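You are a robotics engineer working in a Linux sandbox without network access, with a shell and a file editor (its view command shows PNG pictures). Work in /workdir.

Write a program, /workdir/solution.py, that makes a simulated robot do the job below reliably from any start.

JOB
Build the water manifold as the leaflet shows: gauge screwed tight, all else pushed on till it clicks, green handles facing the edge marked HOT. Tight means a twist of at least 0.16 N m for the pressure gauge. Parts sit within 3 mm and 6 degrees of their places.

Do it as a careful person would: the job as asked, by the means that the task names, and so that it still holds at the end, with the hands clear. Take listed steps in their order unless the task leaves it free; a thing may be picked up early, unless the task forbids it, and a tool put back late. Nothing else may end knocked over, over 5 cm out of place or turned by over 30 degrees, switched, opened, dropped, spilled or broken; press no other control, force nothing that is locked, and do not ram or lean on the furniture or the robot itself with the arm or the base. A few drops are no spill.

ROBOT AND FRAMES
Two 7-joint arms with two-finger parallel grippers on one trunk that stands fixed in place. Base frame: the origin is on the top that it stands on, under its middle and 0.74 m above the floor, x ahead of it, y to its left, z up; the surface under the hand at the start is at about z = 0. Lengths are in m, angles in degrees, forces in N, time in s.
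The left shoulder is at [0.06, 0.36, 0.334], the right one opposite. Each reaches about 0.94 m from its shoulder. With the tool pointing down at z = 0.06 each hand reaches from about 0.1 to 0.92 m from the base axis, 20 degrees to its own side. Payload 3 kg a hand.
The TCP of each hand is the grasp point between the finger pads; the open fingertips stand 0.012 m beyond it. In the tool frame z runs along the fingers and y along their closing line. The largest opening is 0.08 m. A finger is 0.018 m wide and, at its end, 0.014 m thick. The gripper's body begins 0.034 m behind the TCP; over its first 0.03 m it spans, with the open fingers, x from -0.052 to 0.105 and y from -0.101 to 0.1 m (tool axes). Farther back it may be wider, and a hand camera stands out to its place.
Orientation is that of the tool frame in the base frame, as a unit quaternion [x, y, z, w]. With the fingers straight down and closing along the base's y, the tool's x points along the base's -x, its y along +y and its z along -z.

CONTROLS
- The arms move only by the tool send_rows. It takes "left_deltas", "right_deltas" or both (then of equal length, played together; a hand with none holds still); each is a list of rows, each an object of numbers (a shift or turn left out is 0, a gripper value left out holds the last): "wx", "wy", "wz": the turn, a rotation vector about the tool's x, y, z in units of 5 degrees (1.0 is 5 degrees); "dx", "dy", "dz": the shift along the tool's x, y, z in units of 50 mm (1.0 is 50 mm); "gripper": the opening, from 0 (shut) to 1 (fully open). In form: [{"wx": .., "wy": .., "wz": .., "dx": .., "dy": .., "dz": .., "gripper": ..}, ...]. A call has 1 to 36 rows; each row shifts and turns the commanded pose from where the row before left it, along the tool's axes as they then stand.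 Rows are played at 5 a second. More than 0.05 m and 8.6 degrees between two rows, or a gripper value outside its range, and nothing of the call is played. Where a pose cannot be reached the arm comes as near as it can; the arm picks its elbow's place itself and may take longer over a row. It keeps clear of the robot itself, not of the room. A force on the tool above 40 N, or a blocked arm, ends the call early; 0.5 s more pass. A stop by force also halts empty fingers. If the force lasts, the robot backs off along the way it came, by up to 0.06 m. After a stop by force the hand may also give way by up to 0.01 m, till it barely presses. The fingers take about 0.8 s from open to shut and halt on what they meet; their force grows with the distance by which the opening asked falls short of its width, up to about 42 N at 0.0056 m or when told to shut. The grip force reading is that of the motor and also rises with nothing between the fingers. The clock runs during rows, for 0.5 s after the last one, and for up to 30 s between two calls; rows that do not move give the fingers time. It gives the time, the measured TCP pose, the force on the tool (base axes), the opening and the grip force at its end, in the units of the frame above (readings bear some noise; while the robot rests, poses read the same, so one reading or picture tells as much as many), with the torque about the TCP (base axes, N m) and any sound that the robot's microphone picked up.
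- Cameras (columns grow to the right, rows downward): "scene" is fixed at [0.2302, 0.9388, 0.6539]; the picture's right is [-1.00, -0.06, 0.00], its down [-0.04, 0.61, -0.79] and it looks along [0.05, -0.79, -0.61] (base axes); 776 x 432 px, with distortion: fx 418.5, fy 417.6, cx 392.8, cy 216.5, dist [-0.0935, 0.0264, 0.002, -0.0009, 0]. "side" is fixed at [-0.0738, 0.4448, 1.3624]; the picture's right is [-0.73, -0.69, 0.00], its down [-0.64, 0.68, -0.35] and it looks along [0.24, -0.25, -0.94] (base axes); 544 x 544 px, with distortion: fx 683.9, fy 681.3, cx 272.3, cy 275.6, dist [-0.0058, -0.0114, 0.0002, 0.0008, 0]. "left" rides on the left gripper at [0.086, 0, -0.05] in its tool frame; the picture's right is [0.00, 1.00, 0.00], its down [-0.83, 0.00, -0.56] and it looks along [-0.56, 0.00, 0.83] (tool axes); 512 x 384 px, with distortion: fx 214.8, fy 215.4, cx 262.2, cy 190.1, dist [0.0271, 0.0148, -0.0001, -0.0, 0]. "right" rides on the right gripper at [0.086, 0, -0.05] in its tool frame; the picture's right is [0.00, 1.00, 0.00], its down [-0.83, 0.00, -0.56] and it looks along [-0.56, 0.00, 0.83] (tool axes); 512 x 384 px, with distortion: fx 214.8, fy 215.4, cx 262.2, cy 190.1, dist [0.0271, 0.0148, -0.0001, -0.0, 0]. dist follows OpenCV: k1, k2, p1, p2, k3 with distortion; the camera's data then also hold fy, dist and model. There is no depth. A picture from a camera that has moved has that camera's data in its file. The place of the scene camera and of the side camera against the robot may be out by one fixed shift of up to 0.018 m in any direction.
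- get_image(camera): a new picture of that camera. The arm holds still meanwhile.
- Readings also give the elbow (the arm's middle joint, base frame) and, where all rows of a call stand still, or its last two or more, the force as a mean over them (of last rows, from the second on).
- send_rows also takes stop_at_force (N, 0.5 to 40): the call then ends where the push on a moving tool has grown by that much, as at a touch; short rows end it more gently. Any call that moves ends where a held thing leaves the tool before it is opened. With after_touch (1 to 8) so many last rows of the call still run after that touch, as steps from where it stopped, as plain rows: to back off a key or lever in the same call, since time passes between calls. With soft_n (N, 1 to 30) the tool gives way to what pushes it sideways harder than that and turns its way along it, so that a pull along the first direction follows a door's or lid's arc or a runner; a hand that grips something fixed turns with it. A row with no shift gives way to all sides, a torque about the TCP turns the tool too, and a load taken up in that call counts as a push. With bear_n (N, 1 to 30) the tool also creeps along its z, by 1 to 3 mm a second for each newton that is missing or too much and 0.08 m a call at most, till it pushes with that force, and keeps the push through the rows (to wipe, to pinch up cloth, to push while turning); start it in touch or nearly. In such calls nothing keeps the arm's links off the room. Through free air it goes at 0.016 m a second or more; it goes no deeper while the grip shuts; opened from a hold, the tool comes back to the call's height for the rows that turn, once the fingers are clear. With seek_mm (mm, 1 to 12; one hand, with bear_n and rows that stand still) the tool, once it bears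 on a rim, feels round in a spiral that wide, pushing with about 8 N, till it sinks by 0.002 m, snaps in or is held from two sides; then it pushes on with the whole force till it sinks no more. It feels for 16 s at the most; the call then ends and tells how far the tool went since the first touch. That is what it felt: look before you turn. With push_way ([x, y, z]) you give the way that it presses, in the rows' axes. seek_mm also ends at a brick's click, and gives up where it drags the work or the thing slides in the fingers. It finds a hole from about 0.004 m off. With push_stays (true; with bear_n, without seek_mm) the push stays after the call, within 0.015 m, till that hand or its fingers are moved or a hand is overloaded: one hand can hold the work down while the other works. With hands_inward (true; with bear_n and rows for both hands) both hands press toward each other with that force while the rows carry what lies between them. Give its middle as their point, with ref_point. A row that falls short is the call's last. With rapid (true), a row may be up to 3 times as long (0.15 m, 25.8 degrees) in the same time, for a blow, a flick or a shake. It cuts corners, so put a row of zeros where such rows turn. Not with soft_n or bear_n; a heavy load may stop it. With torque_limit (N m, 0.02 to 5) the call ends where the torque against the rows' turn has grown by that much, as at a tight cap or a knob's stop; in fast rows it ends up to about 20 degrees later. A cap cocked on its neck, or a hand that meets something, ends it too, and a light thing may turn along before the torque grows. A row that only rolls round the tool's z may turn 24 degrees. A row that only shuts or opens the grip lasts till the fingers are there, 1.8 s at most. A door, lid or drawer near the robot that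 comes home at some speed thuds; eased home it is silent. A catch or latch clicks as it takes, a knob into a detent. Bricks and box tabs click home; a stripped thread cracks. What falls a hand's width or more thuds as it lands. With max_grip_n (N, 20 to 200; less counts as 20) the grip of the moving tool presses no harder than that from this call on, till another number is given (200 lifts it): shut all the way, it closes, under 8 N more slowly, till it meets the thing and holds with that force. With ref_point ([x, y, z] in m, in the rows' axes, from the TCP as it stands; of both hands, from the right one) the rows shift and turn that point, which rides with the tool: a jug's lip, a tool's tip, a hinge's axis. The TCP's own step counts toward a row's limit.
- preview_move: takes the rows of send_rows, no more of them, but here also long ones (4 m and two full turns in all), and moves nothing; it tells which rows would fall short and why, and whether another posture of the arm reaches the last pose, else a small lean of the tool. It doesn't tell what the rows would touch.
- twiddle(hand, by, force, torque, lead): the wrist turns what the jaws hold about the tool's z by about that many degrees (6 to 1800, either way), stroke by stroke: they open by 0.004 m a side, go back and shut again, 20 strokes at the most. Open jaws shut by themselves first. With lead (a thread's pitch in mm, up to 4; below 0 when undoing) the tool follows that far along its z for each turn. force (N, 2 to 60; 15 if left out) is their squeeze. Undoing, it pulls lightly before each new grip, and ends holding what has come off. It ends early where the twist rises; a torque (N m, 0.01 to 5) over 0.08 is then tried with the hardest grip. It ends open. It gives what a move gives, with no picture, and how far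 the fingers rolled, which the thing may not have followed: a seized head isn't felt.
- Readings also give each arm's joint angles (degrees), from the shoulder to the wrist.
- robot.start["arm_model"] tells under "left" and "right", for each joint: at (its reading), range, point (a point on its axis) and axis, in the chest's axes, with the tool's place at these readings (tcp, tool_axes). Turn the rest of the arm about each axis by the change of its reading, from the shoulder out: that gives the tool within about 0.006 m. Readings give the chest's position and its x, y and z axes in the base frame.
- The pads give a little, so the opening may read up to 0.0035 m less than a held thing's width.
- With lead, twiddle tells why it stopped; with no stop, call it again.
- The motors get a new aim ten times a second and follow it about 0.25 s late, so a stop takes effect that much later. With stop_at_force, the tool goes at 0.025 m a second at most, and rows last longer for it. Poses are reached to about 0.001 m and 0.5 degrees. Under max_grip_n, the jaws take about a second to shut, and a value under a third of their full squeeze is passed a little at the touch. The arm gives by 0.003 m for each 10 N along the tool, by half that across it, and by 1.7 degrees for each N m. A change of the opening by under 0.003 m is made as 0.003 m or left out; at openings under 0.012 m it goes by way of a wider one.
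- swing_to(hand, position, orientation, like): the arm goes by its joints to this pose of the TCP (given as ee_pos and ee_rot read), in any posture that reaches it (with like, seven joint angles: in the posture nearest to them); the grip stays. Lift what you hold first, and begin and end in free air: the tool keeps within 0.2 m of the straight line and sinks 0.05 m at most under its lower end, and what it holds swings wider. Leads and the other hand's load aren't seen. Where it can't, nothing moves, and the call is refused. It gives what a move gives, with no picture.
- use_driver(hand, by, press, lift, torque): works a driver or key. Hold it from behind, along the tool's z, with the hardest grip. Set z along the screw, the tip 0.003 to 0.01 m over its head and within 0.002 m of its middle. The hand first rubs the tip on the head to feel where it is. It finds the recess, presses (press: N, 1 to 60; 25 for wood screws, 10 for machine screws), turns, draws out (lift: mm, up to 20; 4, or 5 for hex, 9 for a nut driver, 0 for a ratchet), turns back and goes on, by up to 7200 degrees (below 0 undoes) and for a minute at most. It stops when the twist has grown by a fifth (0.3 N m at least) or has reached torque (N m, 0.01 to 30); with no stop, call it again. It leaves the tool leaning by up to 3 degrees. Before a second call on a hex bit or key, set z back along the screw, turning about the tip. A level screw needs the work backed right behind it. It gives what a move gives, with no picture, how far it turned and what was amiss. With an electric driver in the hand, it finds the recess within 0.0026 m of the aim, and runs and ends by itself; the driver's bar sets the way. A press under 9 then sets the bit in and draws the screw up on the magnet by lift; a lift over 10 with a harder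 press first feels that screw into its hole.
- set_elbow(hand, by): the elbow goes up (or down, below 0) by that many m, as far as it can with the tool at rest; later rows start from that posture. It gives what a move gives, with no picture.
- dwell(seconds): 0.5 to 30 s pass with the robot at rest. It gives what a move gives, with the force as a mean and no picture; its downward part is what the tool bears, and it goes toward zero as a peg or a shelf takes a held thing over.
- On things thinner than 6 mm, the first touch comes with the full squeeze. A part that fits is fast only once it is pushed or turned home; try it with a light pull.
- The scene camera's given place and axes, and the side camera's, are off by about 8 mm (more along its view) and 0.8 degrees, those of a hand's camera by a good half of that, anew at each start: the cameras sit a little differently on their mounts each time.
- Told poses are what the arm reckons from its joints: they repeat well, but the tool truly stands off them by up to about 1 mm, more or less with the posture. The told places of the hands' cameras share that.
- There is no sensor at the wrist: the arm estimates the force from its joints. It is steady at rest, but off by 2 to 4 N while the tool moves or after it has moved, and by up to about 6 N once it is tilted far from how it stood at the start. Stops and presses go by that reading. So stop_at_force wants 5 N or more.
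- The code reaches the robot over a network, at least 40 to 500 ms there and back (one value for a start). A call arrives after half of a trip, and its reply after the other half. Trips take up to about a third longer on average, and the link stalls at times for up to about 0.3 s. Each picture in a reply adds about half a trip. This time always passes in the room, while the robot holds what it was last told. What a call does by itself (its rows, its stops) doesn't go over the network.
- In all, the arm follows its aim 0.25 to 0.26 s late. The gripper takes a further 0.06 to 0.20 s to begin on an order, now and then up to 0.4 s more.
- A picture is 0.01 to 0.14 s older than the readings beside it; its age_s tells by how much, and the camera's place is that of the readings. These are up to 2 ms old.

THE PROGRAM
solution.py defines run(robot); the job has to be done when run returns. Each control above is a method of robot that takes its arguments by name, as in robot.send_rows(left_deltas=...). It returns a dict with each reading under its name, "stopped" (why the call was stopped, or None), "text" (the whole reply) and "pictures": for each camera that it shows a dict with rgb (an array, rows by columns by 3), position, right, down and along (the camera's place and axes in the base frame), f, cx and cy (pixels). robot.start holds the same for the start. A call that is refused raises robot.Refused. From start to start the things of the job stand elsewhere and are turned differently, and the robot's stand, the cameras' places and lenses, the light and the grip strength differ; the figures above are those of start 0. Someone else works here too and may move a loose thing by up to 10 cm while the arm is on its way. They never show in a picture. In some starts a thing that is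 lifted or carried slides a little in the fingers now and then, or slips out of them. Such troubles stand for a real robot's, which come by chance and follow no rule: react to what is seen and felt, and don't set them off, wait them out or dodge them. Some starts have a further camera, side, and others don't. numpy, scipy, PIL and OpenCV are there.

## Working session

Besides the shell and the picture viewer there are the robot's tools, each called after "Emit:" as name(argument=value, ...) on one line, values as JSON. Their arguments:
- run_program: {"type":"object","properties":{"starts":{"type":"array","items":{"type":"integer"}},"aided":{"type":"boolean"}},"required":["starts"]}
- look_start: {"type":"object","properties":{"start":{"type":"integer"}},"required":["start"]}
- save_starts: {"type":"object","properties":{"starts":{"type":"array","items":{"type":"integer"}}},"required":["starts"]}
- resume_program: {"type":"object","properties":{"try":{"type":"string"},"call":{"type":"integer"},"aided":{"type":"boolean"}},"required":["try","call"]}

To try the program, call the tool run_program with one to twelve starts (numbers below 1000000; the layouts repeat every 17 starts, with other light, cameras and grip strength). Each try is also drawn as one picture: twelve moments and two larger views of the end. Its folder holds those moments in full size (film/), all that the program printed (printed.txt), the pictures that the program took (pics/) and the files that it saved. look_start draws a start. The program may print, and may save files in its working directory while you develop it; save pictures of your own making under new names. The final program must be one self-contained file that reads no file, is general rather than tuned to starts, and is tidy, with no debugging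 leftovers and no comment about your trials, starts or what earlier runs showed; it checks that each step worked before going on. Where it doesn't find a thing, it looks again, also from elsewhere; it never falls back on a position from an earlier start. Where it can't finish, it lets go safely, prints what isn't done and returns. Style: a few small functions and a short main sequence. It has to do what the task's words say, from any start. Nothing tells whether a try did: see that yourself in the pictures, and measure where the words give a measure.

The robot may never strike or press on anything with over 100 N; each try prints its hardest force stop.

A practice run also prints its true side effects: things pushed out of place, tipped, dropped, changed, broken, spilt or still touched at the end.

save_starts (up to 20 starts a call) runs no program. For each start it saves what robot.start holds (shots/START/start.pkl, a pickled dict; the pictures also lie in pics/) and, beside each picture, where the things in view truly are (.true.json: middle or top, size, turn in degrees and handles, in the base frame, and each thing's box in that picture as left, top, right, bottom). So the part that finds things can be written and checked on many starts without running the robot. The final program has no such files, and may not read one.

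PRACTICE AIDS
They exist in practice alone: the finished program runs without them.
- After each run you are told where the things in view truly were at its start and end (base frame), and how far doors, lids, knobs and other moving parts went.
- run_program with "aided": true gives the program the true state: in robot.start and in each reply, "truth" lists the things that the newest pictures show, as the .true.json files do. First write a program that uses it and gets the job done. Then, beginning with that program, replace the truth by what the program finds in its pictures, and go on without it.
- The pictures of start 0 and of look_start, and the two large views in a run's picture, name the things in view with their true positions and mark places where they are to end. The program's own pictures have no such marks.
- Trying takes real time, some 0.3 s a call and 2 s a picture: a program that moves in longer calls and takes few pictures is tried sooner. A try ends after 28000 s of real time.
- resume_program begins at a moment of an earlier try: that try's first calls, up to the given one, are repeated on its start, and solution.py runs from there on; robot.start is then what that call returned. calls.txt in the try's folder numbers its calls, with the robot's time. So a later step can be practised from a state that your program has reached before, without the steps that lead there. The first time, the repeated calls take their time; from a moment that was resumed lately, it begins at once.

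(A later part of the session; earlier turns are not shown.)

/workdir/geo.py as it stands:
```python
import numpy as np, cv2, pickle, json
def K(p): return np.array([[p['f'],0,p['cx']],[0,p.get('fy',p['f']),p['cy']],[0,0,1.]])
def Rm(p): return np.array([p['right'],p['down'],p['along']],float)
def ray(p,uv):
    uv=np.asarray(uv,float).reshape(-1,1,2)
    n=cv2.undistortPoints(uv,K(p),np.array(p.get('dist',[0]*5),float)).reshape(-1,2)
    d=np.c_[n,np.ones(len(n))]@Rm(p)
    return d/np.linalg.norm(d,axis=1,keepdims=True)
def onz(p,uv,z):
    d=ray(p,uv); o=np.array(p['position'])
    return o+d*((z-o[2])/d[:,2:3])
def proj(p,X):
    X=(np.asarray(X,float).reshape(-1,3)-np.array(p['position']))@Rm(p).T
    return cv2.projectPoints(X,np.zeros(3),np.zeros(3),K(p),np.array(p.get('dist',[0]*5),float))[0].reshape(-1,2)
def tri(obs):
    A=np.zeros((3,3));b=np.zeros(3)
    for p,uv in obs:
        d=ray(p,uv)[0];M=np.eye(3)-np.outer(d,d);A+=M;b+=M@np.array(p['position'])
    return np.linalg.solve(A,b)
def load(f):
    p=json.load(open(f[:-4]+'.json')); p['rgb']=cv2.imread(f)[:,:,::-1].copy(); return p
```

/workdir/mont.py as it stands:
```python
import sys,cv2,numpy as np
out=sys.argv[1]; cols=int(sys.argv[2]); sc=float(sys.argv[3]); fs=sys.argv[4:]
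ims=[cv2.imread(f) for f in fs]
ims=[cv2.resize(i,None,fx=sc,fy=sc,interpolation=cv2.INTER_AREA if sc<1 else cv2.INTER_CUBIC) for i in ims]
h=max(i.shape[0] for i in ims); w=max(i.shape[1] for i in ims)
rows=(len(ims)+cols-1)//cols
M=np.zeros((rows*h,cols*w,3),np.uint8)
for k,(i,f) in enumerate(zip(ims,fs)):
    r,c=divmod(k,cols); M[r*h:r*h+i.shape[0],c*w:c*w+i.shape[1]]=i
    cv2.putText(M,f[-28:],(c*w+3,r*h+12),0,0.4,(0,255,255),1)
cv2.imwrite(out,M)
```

View /workdir/v/a.png

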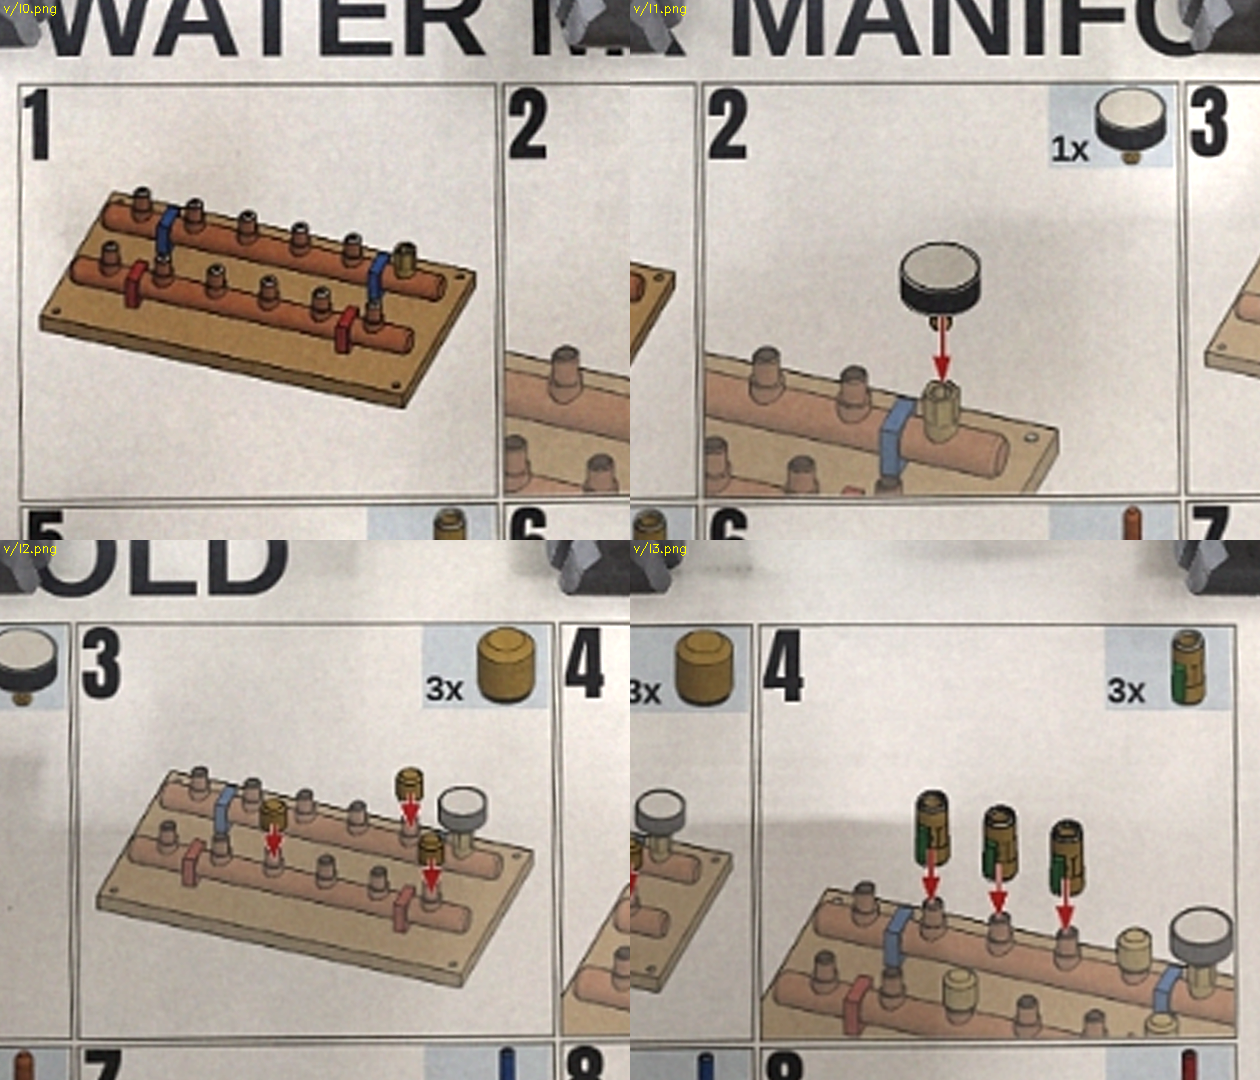

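View /workdir/v/b.png

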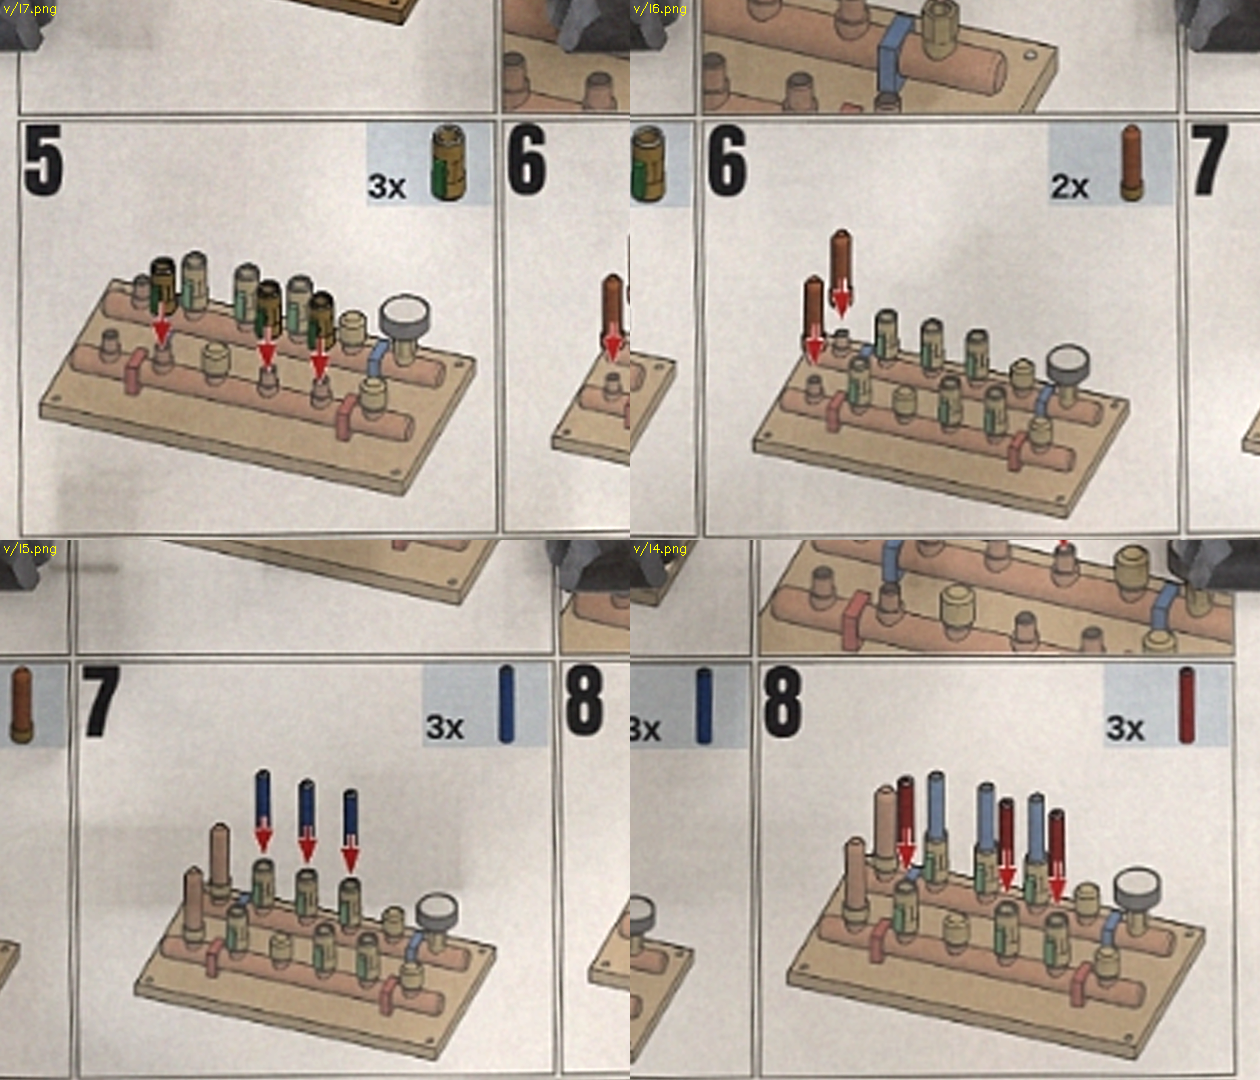

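View /workdir/v/c.png

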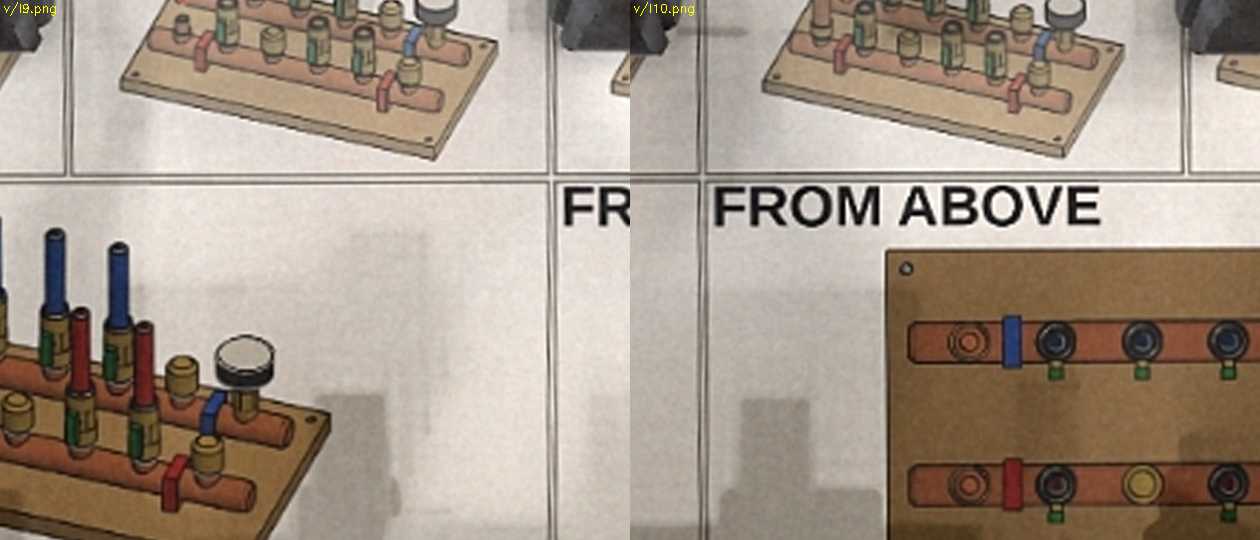

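```bash
cd /workdir; python3 mont.py v/a.png 2 1.7 runs/003_start0/pics/{036,039}_left.png; cat runs/003_start0/calls.txt | head -8; cat runs/003_start0/pics/036_left.json
```

```text
1 2.8 s send_rows
2 4.2 s send_rows
3 6.7 s send_rows
4 6.9 s get_image
5 8.6 s send_rows
6 8.8 s get_image
7 10.7 s send_rows
8 10.9 s get_image
{"position": [0.2664, 0.2001, 0.2366], "right": [-0.0011, 1.0, -0.0031], "down": [0.9695, 0.0018, 0.245], "along": [0.245, -0.0027, -0.9695], "f": 214.8, "cx": 262.2, "cy": 190.1, "fy": 215.4, "dist": [0.0271, 0.0148, -0.0001, -0.0, 0], "model": "radial", "age_s": 0.105}
```

View /workdir/v/a.png

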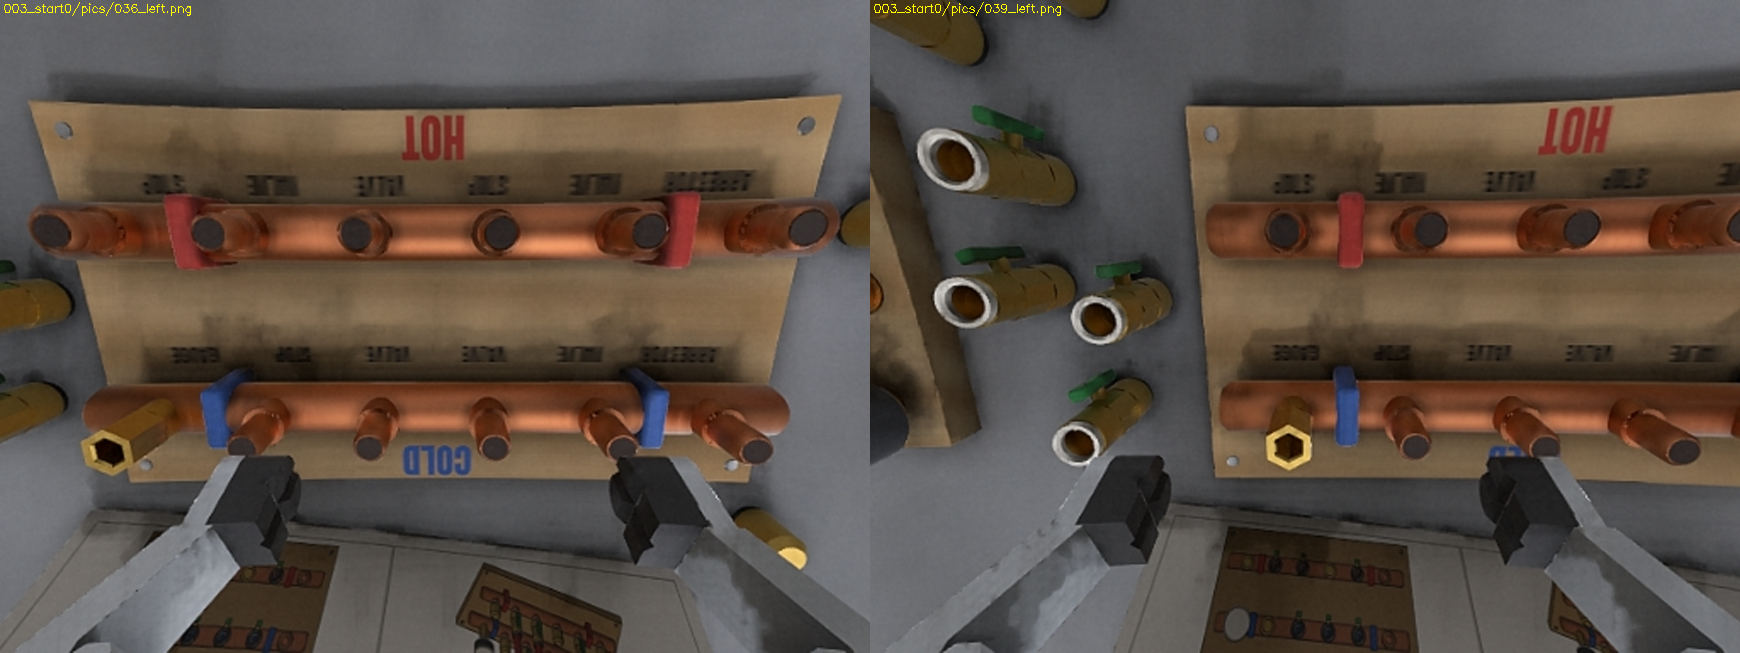

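```bash
cd /workdir; python3 -c "
from geo import *
np.set_printoptions(precision=4,suppress=True)
A=load('runs/003_start0/pics/036_left.png');B=load('runs/003_start0/pics/039_left.png')
def f(a,b): 
    return tri([(A,(np.array(a)+.5)/1.7-.5),(B,(np.array(b)-[870,0]+.5)/1.7-.5)])
for n,a,b in [('h6',(50,229),(1283,230)),('h5',(208,232),(1431,229)),('h4',(354,234),(1581,228)),('c6',(107,452),(1289,447)),('c5',(246,450),(1416,447)),('c4',(369,449),(1545,449)),('c3',(494,448),(1684,452)),('scr',(64,131),(1211,134)),('scr2',(146,465),(1232,462)),('corner',(29,100),(1187,106))]:
    print(n,f(a,b))
print(onz(A,(np.array([(50,229),(208,232),(354,234),(502,232),(650,231),(812,226),(246,450),(369,449),(494,448),(621,448),(757,450)])+.5)/1.7-.5,0.085))
print(onz(B,(np.array([(953,159),(966,302),(1097,320),(1079,443)])-[870,0]+.5)/1.7-.5,0.06))
"; python3 -c "
import json;d=json.load(open('/workdir/shots/0/pics/000_left.true.json'));print(d.keys())"
```

```text
h6 [0.2675 0.047  0.085 ]
h5 [0.2673 0.1057 0.0862]
h4 [0.2674 0.163  0.0869]
c6 [0.3637 0.0481 0.0869]
c5 [0.3651 0.107  0.0847]
c4 [0.3637 0.1642 0.0869]
c3 [0.3626 0.2217 0.0878]
scr [0.2195 0.0047 0.0229]
scr2 [0.4152 0.0053 0.0236]
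corner [ 0.2069 -0.0065  0.0233]
[[0.2676 0.047  0.085 ]
 [0.2675 0.105  0.085 ]
 [0.2677 0.1626 0.085 ]
 [0.2669 0.2221 0.085 ]
 [0.2667 0.2807 0.085 ]
 [0.2658 0.3406 0.085 ]
 [0.3652 0.1071 0.085 ]
 [0.365  0.1638 0.085 ]
 [0.3644 0.2221 0.085 ]
 [0.3637 0.2806 0.085 ]
 [0.3633 0.3404 0.085 ]]
[[ 0.2402 -0.0955  0.06  ]
 [ 0.3023 -0.1057  0.06  ]
 [ 0.3108 -0.0471  0.06  ]
 [ 0.378  -0.0656  0.06  ]]
dict_keys(['time_s', 'things'])
```

Emit:
look_start(start=11)

```text
time_s: 0.0
left_ee_pos: [0.4995, 0.449, 0.3188]
left_ee_rot: [0.0, 1.0, 0.0, -0.001]
left_force: [0.0, 0.0, 0.0]
left_wrist_torque: [0.0, 0.0, 0.0]
left_width: 0.08
left_grip_force: 0.0
left_joint angles: [-12.0, -16.1, 0.6, 138.3, 0.1, 57.9, -11.6]
left_elbow: [0.0517, 0.3571, 0.6611]
right_ee_pos: [0.5139, -0.0235, 0.3472]
right_ee_rot: [0.0, 1.0, 0.0, 0.0]
right_force: [0.0, 0.0, 0.0]
right_wrist_torque: [0.0, 0.0, 0.0]
right_width: 0.08
right_grip_force: 0.0
right_joint angles: [32.1, 2.3, 4.5, 113.4, -0.2, 64.3, 36.7]
right_elbow: [0.1371, -0.3041, 0.646]
chest position: [-0.0001, -0.0001, 0.334]
chest axes: [[1.0, 0.0, 0.0], [0.0, 1.0, 0.0], [0.0, 0.0, 1.0]]
pictures: runs/004_start11/pics/000_scene.png, runs/004_start11/pics/000_right.png, runs/004_start11/pics/000_left.png, runs/004_start11/pics/000_side.png
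```

View /workdir/runs/004_start11/pics/000_scene.png

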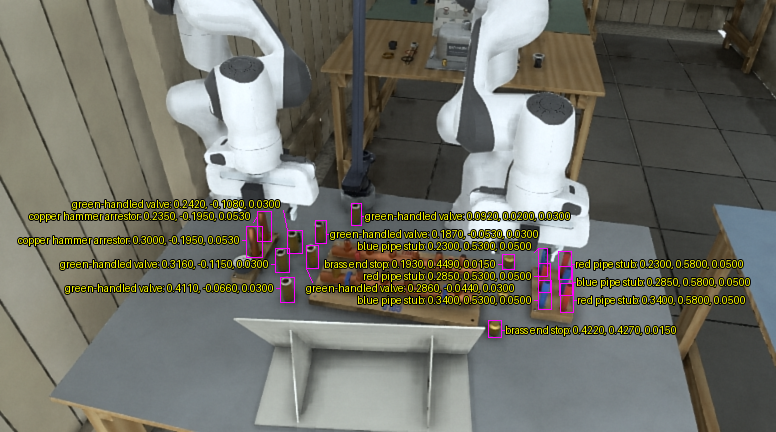

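```bash
cd /workdir; cat > kin.py <<'E'
import numpy as np
from scipy.spatial.transform import Rotation as Rot
DH=[(0,.333,0),(0,0,-90),(0,.316,90),(.0825,0,90),(-.0825,.384,-90),(0,0,90),(.088,0,90)]
LO=np.radians([-164,-99,-164,-174,-164,1,-164]);HI=np.radians([164,99,164,-6,164,213,164])
BASE={'left':np.array([.06,.36,.001]),'right':np.array([.06,-.36,.001])}
TOOL=0.207
def fk(q,base):
    q=np.atleast_2d(q);T=np.tile(np.eye(4),(len(q),1,1));T[:,:3,3]=base;out=[]
    for i,(a,d,al) in enumerate(DH):
        c,s=np.cos(q[:,i]),np.sin(q[:,i]);ca,sa=np.cos(np.radians(al)),np.sin(np.radians(al))
        A=np.zeros((len(q),4,4));A[:,3,3]=1
        A[:,0,0]=c;A[:,0,1]=-s;A[:,0,3]=a
        A[:,1,0]=s*ca;A[:,1,1]=c*ca;A[:,1,2]=-sa;A[:,1,3]=-d*sa
        A[:,2,0]=s*sa;A[:,2,1]=c*sa;A[:,2,2]=ca;A[:,2,3]=d*ca
        T=T@A;out.append(T)
    return out
if __name__=='__main__':
    import pickle
    np.set_printoptions(precision=4,suppress=True)
    for s in (0,5,15):
      st=pickle.load(open(f'shots/{s}/start.pkl','rb'))
      for h in ('left','right'):
        j=np.array(st['arm_model'][h]['at']);m=-1 if h=='left' else 1
        q=np.radians([m*j[0],j[1],m*j[2],-j[3],m*j[4],180-j[5],m*j[6]])
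        T=fk(q,BASE[h])[-1][0]
        R=Rot.from_quat(st[h+'_ee_rot']).as_matrix()
        print(h,T[:3,:3].T@(np.array(st[h+'_ee_pos'])-T[:3,3]),np.degrees(Rot.from_matrix(T[:3,:3].T@R).as_rotvec()),st['arm_model'][h]['range'][6])
E
python3 kin.py
```

```text
left [-0.      0.0003  0.207 ] [ -0.0551   0.0845 179.9756] [-209.0, 119.0]
right [-0.0001  0.0002  0.207 ] [ -0.016   -0.0398 179.9787] [-209.0, 119.0]
left [-0.0001 -0.      0.207 ] [ -0.0119   0.0904 179.9784] [-209.0, 119.0]
right [ 0.     -0.0002  0.2072] [ -0.0079  -0.0053 179.9852] [-209.0, 119.0]
left [-0.0001  0.0001  0.207 ] [ -0.0986  -0.0971 179.9838] [-209.0, 119.0]
right [-0.      0.0001  0.2069] [   0.0172   -0.0079 -179.9967] [-209.0, 119.0]
```

```bash
cd /workdir; python3 mont.py v/a.png 3 1.1 shots/{0,7,11,5,13,15}/pics/000_side.png; python3 -c "
import pickle
for s in range(17):
    P=pickle.load(open(f'shots/{s}/start.pkl','rb'))['pictures'];print(s,P['scene']['position'],P['side']['position'])"
```

```text
0 [0.2302 0.9388 0.6539] [-0.0738  0.4448  1.3624]
1 [0.1726 0.9225 0.6972] [-0.0057  0.0959  1.0506]
2 [0.0997 0.9093 0.6707] [0.1682 0.1121 1.0718]
3 [0.2413 0.9479 0.6866] [ 0.0381 -0.0302  1.0559]
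4 [0.0959 0.7727 0.834 ] [0.0117 0.0957 1.0372]
5 [0.8473 0.981  1.5689] [ 0.0767 -0.1443  1.0617]
6 [0.1231 0.9231 0.6597] [0.0326 0.04   1.0418]
7 [0.8914 0.6964 1.104 ] [-0.0538  0.0429  1.0374]
8 [0.2274 0.8758 0.7486] [-0.2491  1.264   1.3156]
9 [0.1064 0.906  0.7398] [ 0.0827 -0.0336  1.071 ]
10 [0.4225 0.9914 0.6611] [ 0.068  -0.1122  1.0843]
11 [1.2465 0.3804 0.9465] [0.0587 0.0372 1.0857]
12 [0.3286 0.9656 0.6553] [0.0731 0.1328 1.0997]
13 [1.0336 1.1361 1.2534] [-0.0178  0.012   1.0471]
14 [0.2084 0.7754 0.8585] [0.0295 0.0264 1.0435]
15 [1.1467 0.7658 1.0896] [-0.0496  1.0155  0.472 ]
16 [0.9144 0.7885 0.7004] [-0.0558  0.8701  0.8219]
```

View /workdir/v/a.png

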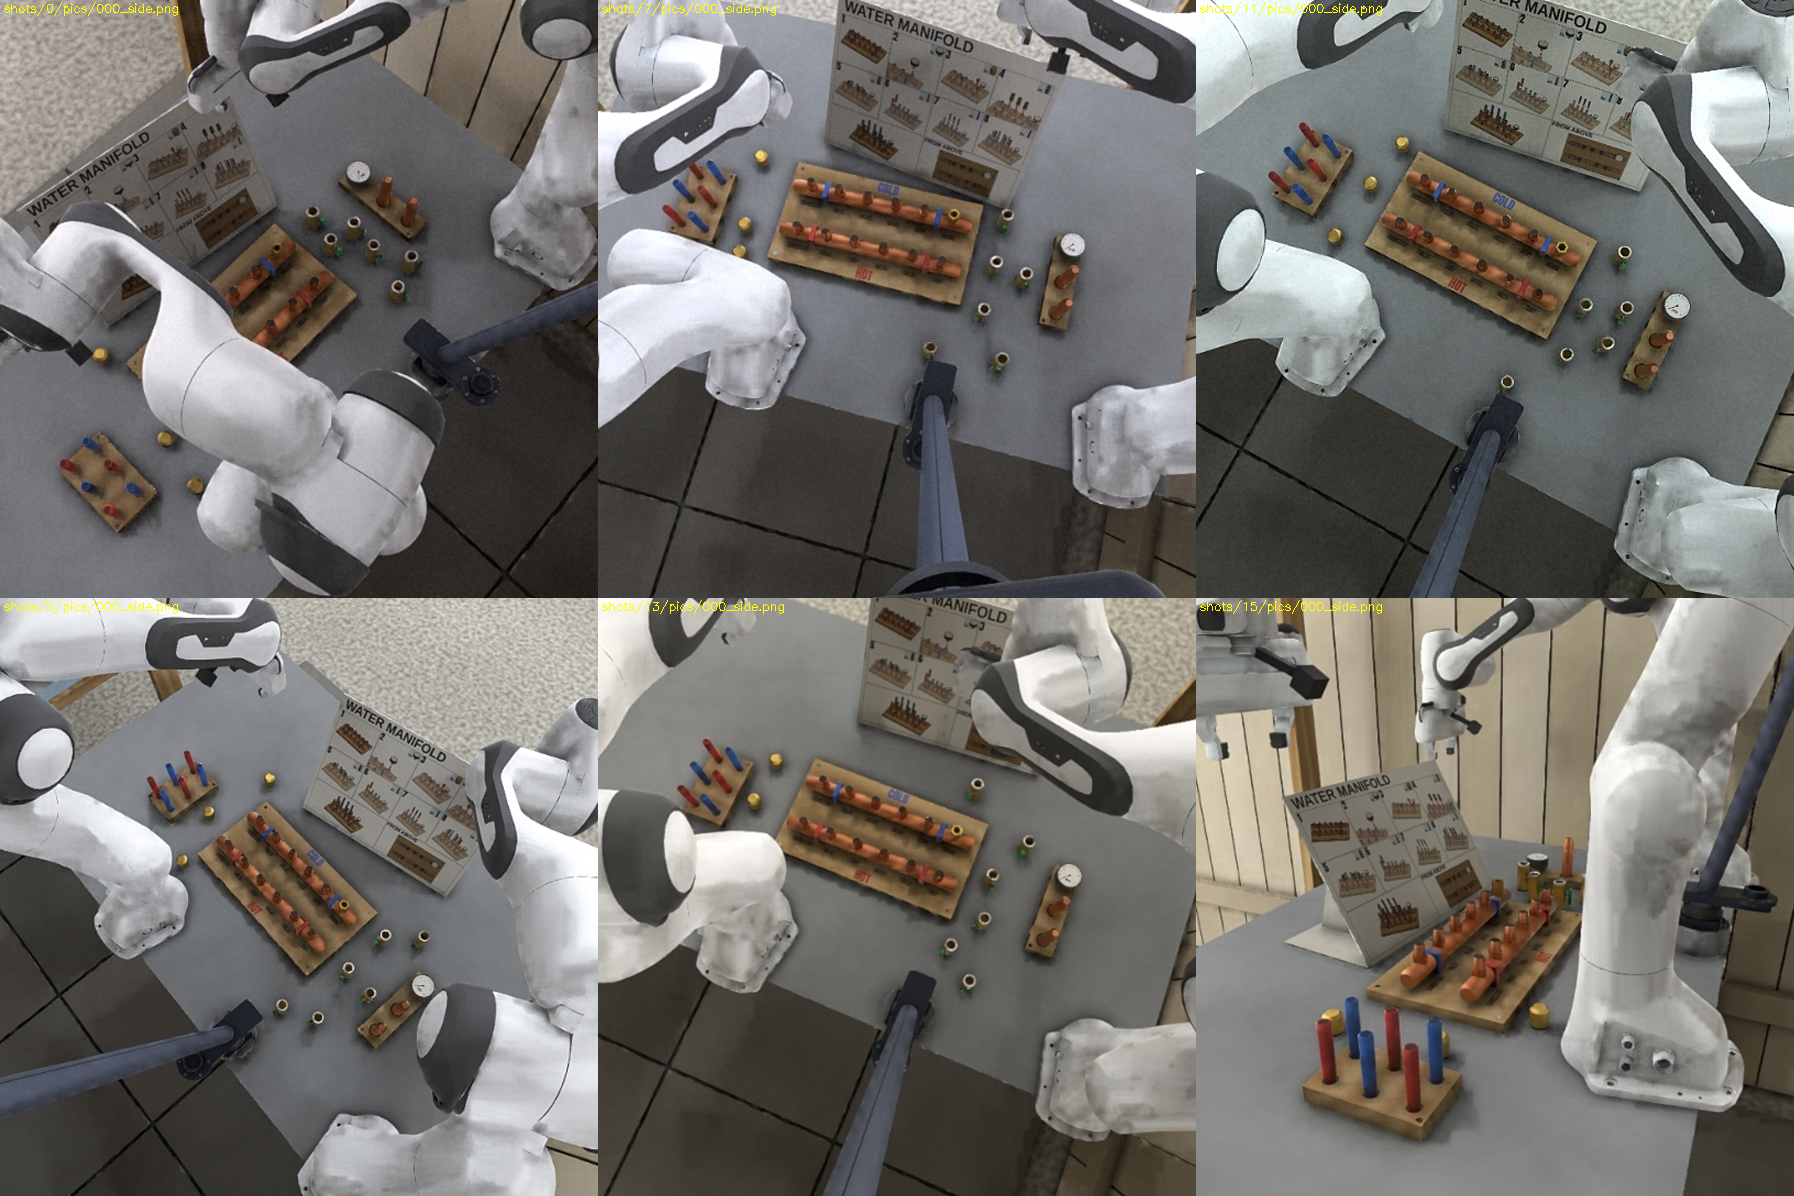

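```bash
cd /workdir; python3 -c "
from geo import *
np.set_printoptions(precision=3,suppress=True)
P={s:pickle.load(open(f'shots/{s}/start.pkl','rb'))['pictures'] for s in range(17)}
def g(s,u,v):
    o={0:(0,0),7:(598,0),11:(1196,0),5:(0,598),13:(598,598),15:(1196,598)}[s]
    return (P[s]['side'],((u-o[0])/1.1,(v-o[1])/1.1))
print('bracket L',tri([g(0,404,339),g(7,927,362),g(11,1497,394),g(5,246,1000),g(13,910,970)]))
print('bracket R',tri([g(0,421,320),g(7,955,367),g(11,1522,405),g(5,262,1020),g(13,936,976)]))
print('pole foot',tri([g(0,444,354),g(7,936,400),g(11,1497,431),g(5,222,1030),g(13,910,1010)]))
# pole direction
obs=[(g(0,444,354),g(0,597,303)),(g(7,936,400),g(7,945,560)),(g(5,222,1030),g(5,0,1098)),(g(15,1708,885),g(15,1786,690)),(g(13,910,1010),g(13,850,1190))]
N=[np.cross(ray(*a)[0],ray(*b)[0]) for a,b in obs];N=[n/np.linalg.norm(n) for n in N]
print('dir',np.linalg.svd(np.array(N))[2][-1])
print('gauge',tri([g(0,358,173),g(7,1073,245),g(11,1678,304),g(5,423,986),g(13,1069,876)]))
print('lbase front',onz(*g(7,806,340),0.0),onz(*g(15,1562,1050),0.0))
for s,a,b in [(0,(128,336),(274,207)),(7,(822,144),(1015,207)),(11,(1443,128),(1641,192)),(5,(304,805),(444,896)),(13,(858,723),(1040,775))]:
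    print(s,onz(*g(s,*a),0.003),onz(*g(s,*b),0.003))
print('rack',onz(*g(7,1039,322),0.02),onz(*g(7,1064,327),0.02),onz(*g(7,1085,236),0.02))
"
python3 - <<'E'
import sys;sys.path.insert(0,'/workdir')
from geo import *
out=[]
for s in range(17):
    P=pickle.load(open(f'/workdir/shots/{s}/start.pkl','rb'))['pictures']
    p=P['side'] if s not in (0,8,15,16) else P['scene']
    X,Y=np.meshgrid(np.arange(0.7,0.0,-0.003),np.arange(0.65,-0.3,-0.003),indexing='ij')
    m=proj(p,np.stack([X,Y,0*X],-1)).reshape(*X.shape,2).astype(np.float32)
    im=cv2.remap(p['rgb'],m[...,0],m[...,1],cv2.INTER_LINEAR)[:,:,::-1].copy()
    for x in (0.4,0.5,0.6): im[int((0.7-x)/0.003),::4]=(0,255,0)
    cv2.imwrite(f'/workdir/v/t{s}.png',im)
E
python3 mont.py v/a.png 6 1 v/t{0..16}.png
```

```text
bracket L [0.072 0.025 0.095]
bracket R [ 0.075 -0.024  0.093]
pole foot [0.007 0.001 0.115]
dir [ 0.227 -0.001 -0.974]
gauge [ 0.375 -0.198  0.037]
lbase front [[0.071 0.262 0.   ]] [[0.126 0.395 0.   ]]
0 [[0.466 0.349 0.003]] [[ 0.457 -0.04   0.003]]
7 [[0.489 0.355 0.003]] [[ 0.452 -0.076  0.003]]
11 [[0.49  0.386 0.003]] [[ 0.554 -0.032  0.003]]
5 [[0.508 0.316 0.003]] [[ 0.588 -0.09   0.003]]
13 [[0.539 0.331 0.003]] [[ 0.57  -0.083  0.003]]
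rack [[ 0.219 -0.169  0.02 ]] [[ 0.222 -0.218  0.02 ]] [[ 0.418 -0.224  0.02 ]]
```

View /workdir/v/a.png

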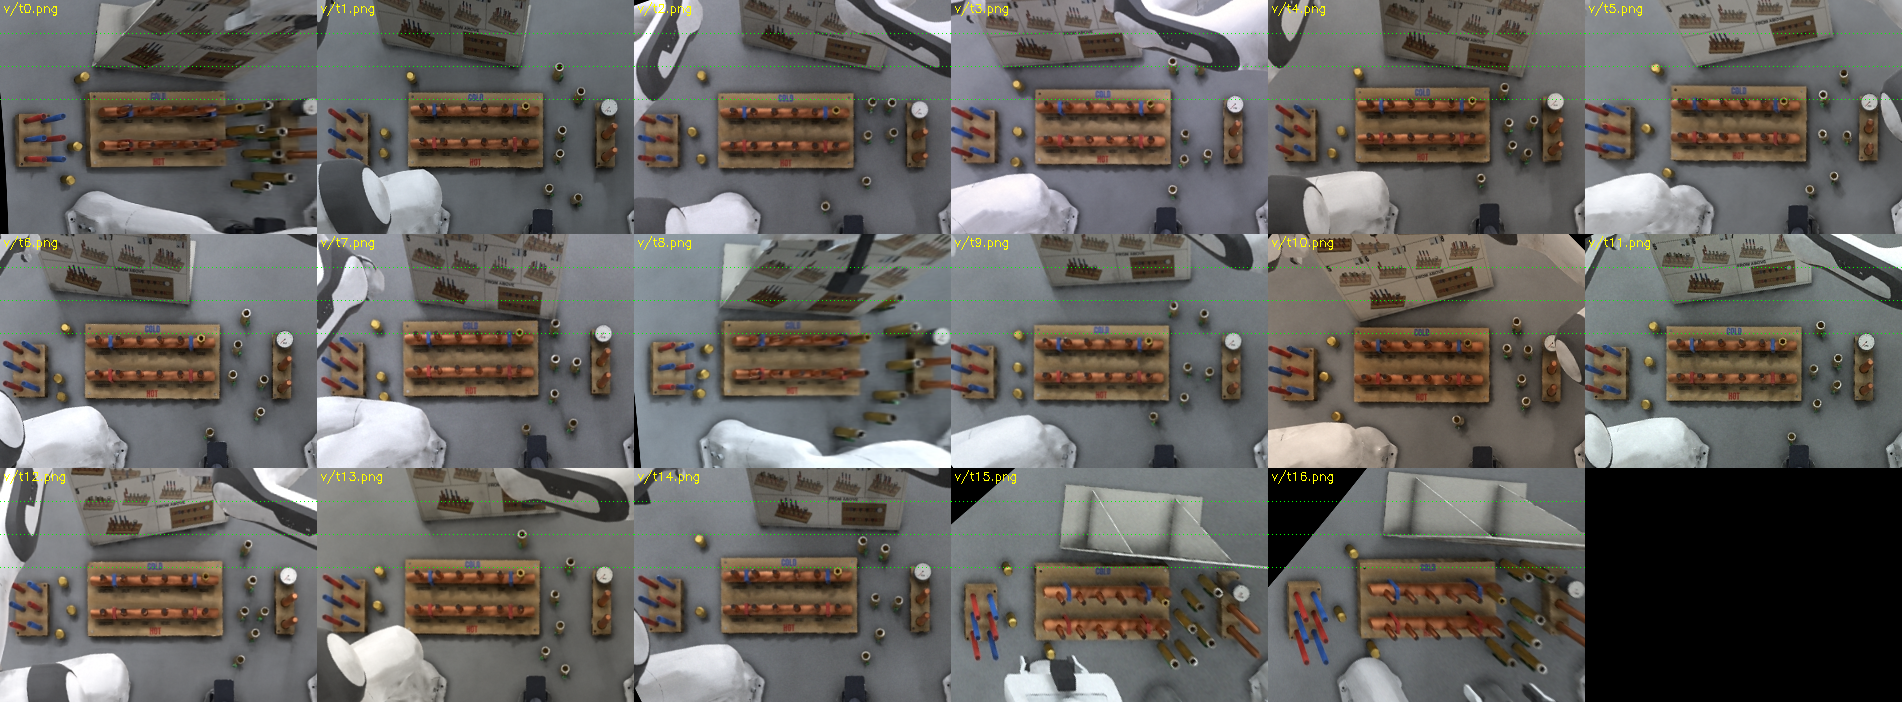

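```bash
cd /workdir; cat > kin2.py <<'E'
import numpy as np
from scipy.spatial.transform import Rotation as Rot
SHOULDER={'left':np.array([.06,.36,.334]),'right':np.array([.06,-.36,.334])}
RANGE=np.array([[-164.0, 164.0], [-99.0, 99.0], [-164.0, 164.0], [6.0, 174.0], [-164.0, 164.0], [-33.0, 179.0], [-209.0, 119.0]])
def unit(v): return v/np.linalg.norm(v,axis=-1,keepdims=True)
def dot(a,b): return (a*b).sum(-1,keepdims=True)
def postures(hand,p,R,step=4):
    """All joint readings that put the tool at (p,R), with points along the links."""
    m=-1 if hand=='left' else 1
    j7=np.arange(RANGE[6,0]+3,RANGE[6,1]-2,step);j7=np.tile(j7,4)[:,None];n=len(j7)//4
    s6=np.repeat([1,1,-1,-1],n)[:,None];s2=np.repeat([1,-1,1,-1],n)[:,None]
    q7=np.radians(m*j7);S=SHOULDER[hand]
    z7=R[:,2];p7=p-0.207*z7
    x6=-np.cos(q7)*R[:,0]+np.sin(q7)*R[:,1];y6=-z7+0*x6;z6=np.cross(x6,y6)
    W=p7-0.088*x6;v=S-W
    l1,l2=np.hypot(.316,.0825),np.hypot(.384,.0825)
    with np.errstate(invalid='ignore'):
        inner=np.arccos((l1**2+l2**2-dot(v,v))/(2*l1*l2))
        q4=inner+np.arctan2(.316,.0825)+np.arctan2(.384,.0825)-2*np.pi
        vx=.0825-.0825*np.cos(q4)-.316*np.sin(q4);vy=-.384+.0825*np.sin(q4)-.316*np.cos(q4)
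        a,b=dot(v,x6),dot(v,y6)
        q6=np.arctan2(a,b)+s6*np.arccos(vy/np.hypot(a,b))
    y4=np.sin(q6)*x6+np.cos(q6)*y6;x5=np.cos(q6)*x6-np.sin(q6)*y6
    x4=(v-vy*y4)/vx;z4=np.cross(x4,y4)
    q5=np.arctan2(-dot(x5,z4),dot(x5,x4))
    x3=np.cos(q4)*x4-np.sin(q4)*y4;z3=np.sin(q4)*x4+np.cos(q4)*y4
    q2=s2*np.arccos(np.clip(z3[:,2:],-1,1));q1=np.arctan2(s2*z3[:,1:2],s2*z3[:,:1])
    z2=np.c_[-np.sin(q1),np.cos(q1),0*q1];x2=np.cross(z2,z3)
    q3=np.arctan2(dot(x3,z2),dot(x3,x2))
    J=np.degrees(np.c_[m*q1,q2,m*q3,-q4,m*q5,np.pi-(q6+1)%(2*np.pi)+1,m*q7])
    margin=np.minimum(J-RANGE[:,0],RANGE[:,1]-J).min(1)
    ok=margin>0
    E=S+.316*z3+.0825*x3
    return J[ok],margin[ok],dict(E=E[ok],W=W[ok],z3=z3[ok],z4=z4[ok],y4=y4[ok],z6=z6[ok],x6=x6[ok])
DOWN=np.diag([-1.,1,-1])
def ori(yaw=0,pitch=0):
    return Rot.from_euler('z',yaw,degrees=True).as_matrix()@Rot.from_euler('y',-pitch,degrees=True).as_matrix()@DOWN
if __name__=='__main__':
    np.set_printoptions(precision=1,suppress=True,linewidth=200)
    J,m,_=postures('left',np.array([0.33,0.2,0.16]),ori(0,-20),0.5);print(J[np.abs(J-[129.3, 57.6, -99.1, 153.5, 59.6, 84.0, -19.7]).sum(1).argmin()])
    J,m,_=postures('right',np.array([0.5554, -0.0702, 0.2742]),ori(0,0),0.5);print(J[np.abs(J-[26.0, 7.9, 4.4, 117.4, -0.8, 54.7, 30.9]).sum(1).argmin()])
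    for h,n,p in [('left','hot2',(.26,.28,.2)),('left','hot2',(.26,.28,.28)),('left','hot4',(.26,.164,.2)),('left','cold2',(.356,.28,.2)),('left','hot3',(.26,.222,.09)),('left','stub',(.23,.53,.09)),('left','stub',(.23,.53,.2)),('left','stop',(.145,.455,.02)),('left','stop',(.23,.44,.02)),('left','stop',(.3,.44,.02)),('right','stop',(.17,.35,.02)),('right','arr',(.235,-.195,.09)),('right','arr',(.235,-.195,.2)),('right','valve',(.105,-.109,.05)),('right','cold1',(.356,.338,.17))]:
        print(h,n,p)
        for yaw in (0,90,180,-90):
            J,m,d=postures(h,np.array(p),ori(yaw),2)
            if len(J):
                c=m.clip(0,15)+40*d['E'][:,2]-0.01*np.abs(J[:,[0,2]]).sum(1);k=c.argmax()
                print('   ',yaw,len(J),J[k],round(m[k],1),(d['E'][k]*100))
E
python3 kin2.py
```

```text
[129.4  57.3 -99.2 153.5  59.2  83.7 -19.5]
[ 24.8   7.9   5.7 117.5  -1.   54.7  31. ]
left hot2 (0.26, 0.28, 0.2)
left hot2 (0.26, 0.28, 0.28)
    0 38 [-13.5 -79.   35.5 173.9  35.   84.  -10. ] 0.1 [-21.8  24.4  46. ]
    90 28 [-13.5 -79.   35.5 173.9  35.   84.   80. ] 0.1 [-21.8  24.4  46. ]
    180 36 [ -13.5  -79.    35.5  173.9   35.    84.  -190. ] 0.1 [-21.8  24.4  46. ]
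    -90 38 [ -13.5  -79.    35.5  173.9   35.    84.  -100. ] 0.1 [-21.8  24.4  46. ]
left hot4 (0.26, 0.164, 0.2)
    0 53 [  7.1 -48.8  47.9 172.5  43.6  54.1  14. ] 1.5 [-14.8  32.4  58.4]
    90 53 [  7.1 -48.8  47.9 172.5  43.6  54.1 104. ] 1.5 [-14.8  32.4  58.4]
    180 53 [   7.1  -48.8   47.9  172.5   43.6   54.1 -166. ] 1.5 [-14.8  32.4  58.4]
    -90 53 [  7.1 -48.8  47.9 172.5  43.6  54.1 -76. ] 1.5 [-14.8  32.4  58.4]
left cold2 (0.356, 0.28, 0.2)
    0 92 [-22.9 -40.2  46.1 168.7  38.3  48.6 -12. ] 5.3 [-6.4 24.3 61.2]
    90 56 [-22.9 -40.2  46.1 168.7  38.3  48.6  78. ] 5.3 [-6.4 24.3 61.2]
    180 80 [ -22.9  -40.2   46.1  168.7   38.3   48.6 -192. ] 5.3 [-6.4 24.3 61.2]
    -90 92 [ -22.9  -40.2   46.1  168.7   38.3   48.6 -102. ] 5.3 [-6.4 24.3 61.2]
left hot3 (0.26, 0.222, 0.09)
    0 88 [  -9.3   12.1   52.6  154.7  151.2  -20.2 -110. ] 12.8 [18.4 31.4 63.3]
    90 104 [ -9.3  12.1  52.6 154.7 151.2 -20.2 -20. ] 12.8 [18.4 31.4 63.3]
    180 104 [ -9.3  12.1  52.6 154.7 151.2 -20.2  70. ] 12.8 [18.4 31.4 63.3]
    -90 100 [ -12.8   12.9   56.9  155.3  147.8  -20.6 -196. ] 12.4 [18.7 31.8 63.2]
left stub (0.23, 0.53, 0.09)
    0 97 [   1.    12.1  -55.1  155.4 -150.   -20.1   98. ] 12.9 [17.4 42.6 63.3]
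    90 91 [   1.    12.1  -55.1  155.4 -150.   -20.1 -172. ] 12.9 [17.4 42.6 63.3]
    180 97 [   1.    12.1  -55.1  155.4 -150.   -20.1  -82. ] 12.9 [17.4 42.6 63.3]
    -90 91 [   1.    12.1  -55.1  155.4 -150.   -20.1    8. ] 12.9 [17.4 42.6 63.3]
left stub (0.23, 0.53, 0.2)
left stop (0.145, 0.455, 0.02)
    0 43 [ -25.9   15.3   -7.6  170.5  160.6    6.1 -194. ] 3.4 [20.1 44.1 61.7]
    90 43 [ -25.9   15.3   -7.6  170.5  160.6    6.1 -104. ] 3.4 [20.1 44.1 61.7]
    180 43 [-25.9  15.3  -7.6 170.5 160.6   6.1 -14. ] 3.4 [20.1 44.1 61.7]
    -90 43 [-25.9  15.3  -7.6 170.5 160.6   6.1  76. ] 3.4 [20.1 44.1 61.7]
left stop (0.23, 0.44, 0.02)
    0 105 [ -13.4   17.6    1.   161.8  151.5   -0.6 -164. ] 12.2 [23.  39.9 61. ]
    90 98 [-13.4  17.6   1.  161.8 151.5  -0.6 -74. ] 12.2 [23.  39.9 61. ]
    180 112 [-13.4  17.6   1.  161.8 151.5  -0.6  16. ] 12.2 [23.  39.9 61. ]
    -90 89 [-13.4  17.6   1.  161.8 151.5  -0.6 106. ] 12.2 [23.  39.9 61. ]
left stop (0.3, 0.44, 0.02)
    0 227 [ -18.1   19.5   16.7  158.8  113.6   -6.  -116. ] 15.2 [23.9 39.4 60.5]
    90 185 [-18.1  19.5  16.7 158.8 113.6  -6.  -26. ] 15.2 [23.9 39.4 60.5]
    180 225 [-18.1  19.5  16.7 158.8 113.6  -6.   64. ] 15.2 [23.9 39.4 60.5]
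    -90 209 [ -18.4   19.6  -17.   158.6 -114.3   -6.2  -10. ] 15.4 [22.4 44.  60.5]
right stop (0.17, 0.35, 0.02)
    0 54 [80.2 54.9  1.3 81.5 -1.5 43.6 82. ] 37.0 [11.  -5.8 44.8]
    90 54 [80.2 54.9  1.3 81.5 -1.5 43.6 -8. ] 44.1 [11.  -5.8 44.8]
    180 54 [ 80.2  54.9   1.3  81.5  -1.5  43.6 -98. ] 44.1 [11.  -5.8 44.8]
    -90 42 [  80.2   54.9    1.3   81.5   -1.5   43.6 -188. ] 21.0 [11.  -5.8 44.8]
right arr (0.235, -0.195, 0.09)
    0 90 [  -2.3   12.1   54.7  155.3  150.2  -20.1 -100. ] 12.9 [ 17.5 -29.7  63.3]
    90 98 [  -2.3   12.1   54.7  155.3  150.2  -20.1 -190. ] 12.9 [ 17.5 -29.7  63.3]
    180 94 [ -2.3  12.1  54.7 155.3 150.2 -20.1  80. ] 12.9 [ 17.5 -29.7  63.3]
    -90 98 [ -2.3  12.1  54.7 155.3 150.2 -20.1 -10. ] 12.9 [ 17.5 -29.7  63.3]
right arr (0.235, -0.195, 0.2)
right valve (0.105, -0.109, 0.05)
    0 167 [ 60.5  17.9  29.8 152.9 142.2 -14.4 -54. ] 18.6 [ 10.6 -19.6  61.3]
    90 163 [  60.5   17.9   29.8  152.9  142.2  -14.4 -144. ] 18.6 [ 10.6 -19.6  61.3]
    180 158 [  96.2   17.7  -25.6  151.9 -147.5  -14.1   40. ] 16.5 [  7.7 -19.   61.2]
    -90 178 [ 60.5  17.9  29.8 152.9 142.2 -14.4  36. ] 18.6 [ 10.6 -19.6  61.3]
right cold1 (0.356, 0.338, 0.17)
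    0 50 [65.3 48.6  2.5 69.  -2.1 62.5 68. ] 50.4 [17.8 -9.4 48.1]
    90 50 [ 65.3  48.6   2.5  69.   -2.1  62.5 -22. ] 50.4 [17.8 -9.4 48.1]
    180 50 [  65.3   48.6    2.5   69.    -2.1   62.5 -112. ] 50.4 [17.8 -9.4 48.1]
    -90 27 [  51.9   51.1   23.3   68.4  -20.    64.3 -194. ] 15.0 [ 21.5 -10.9  47.4]
```

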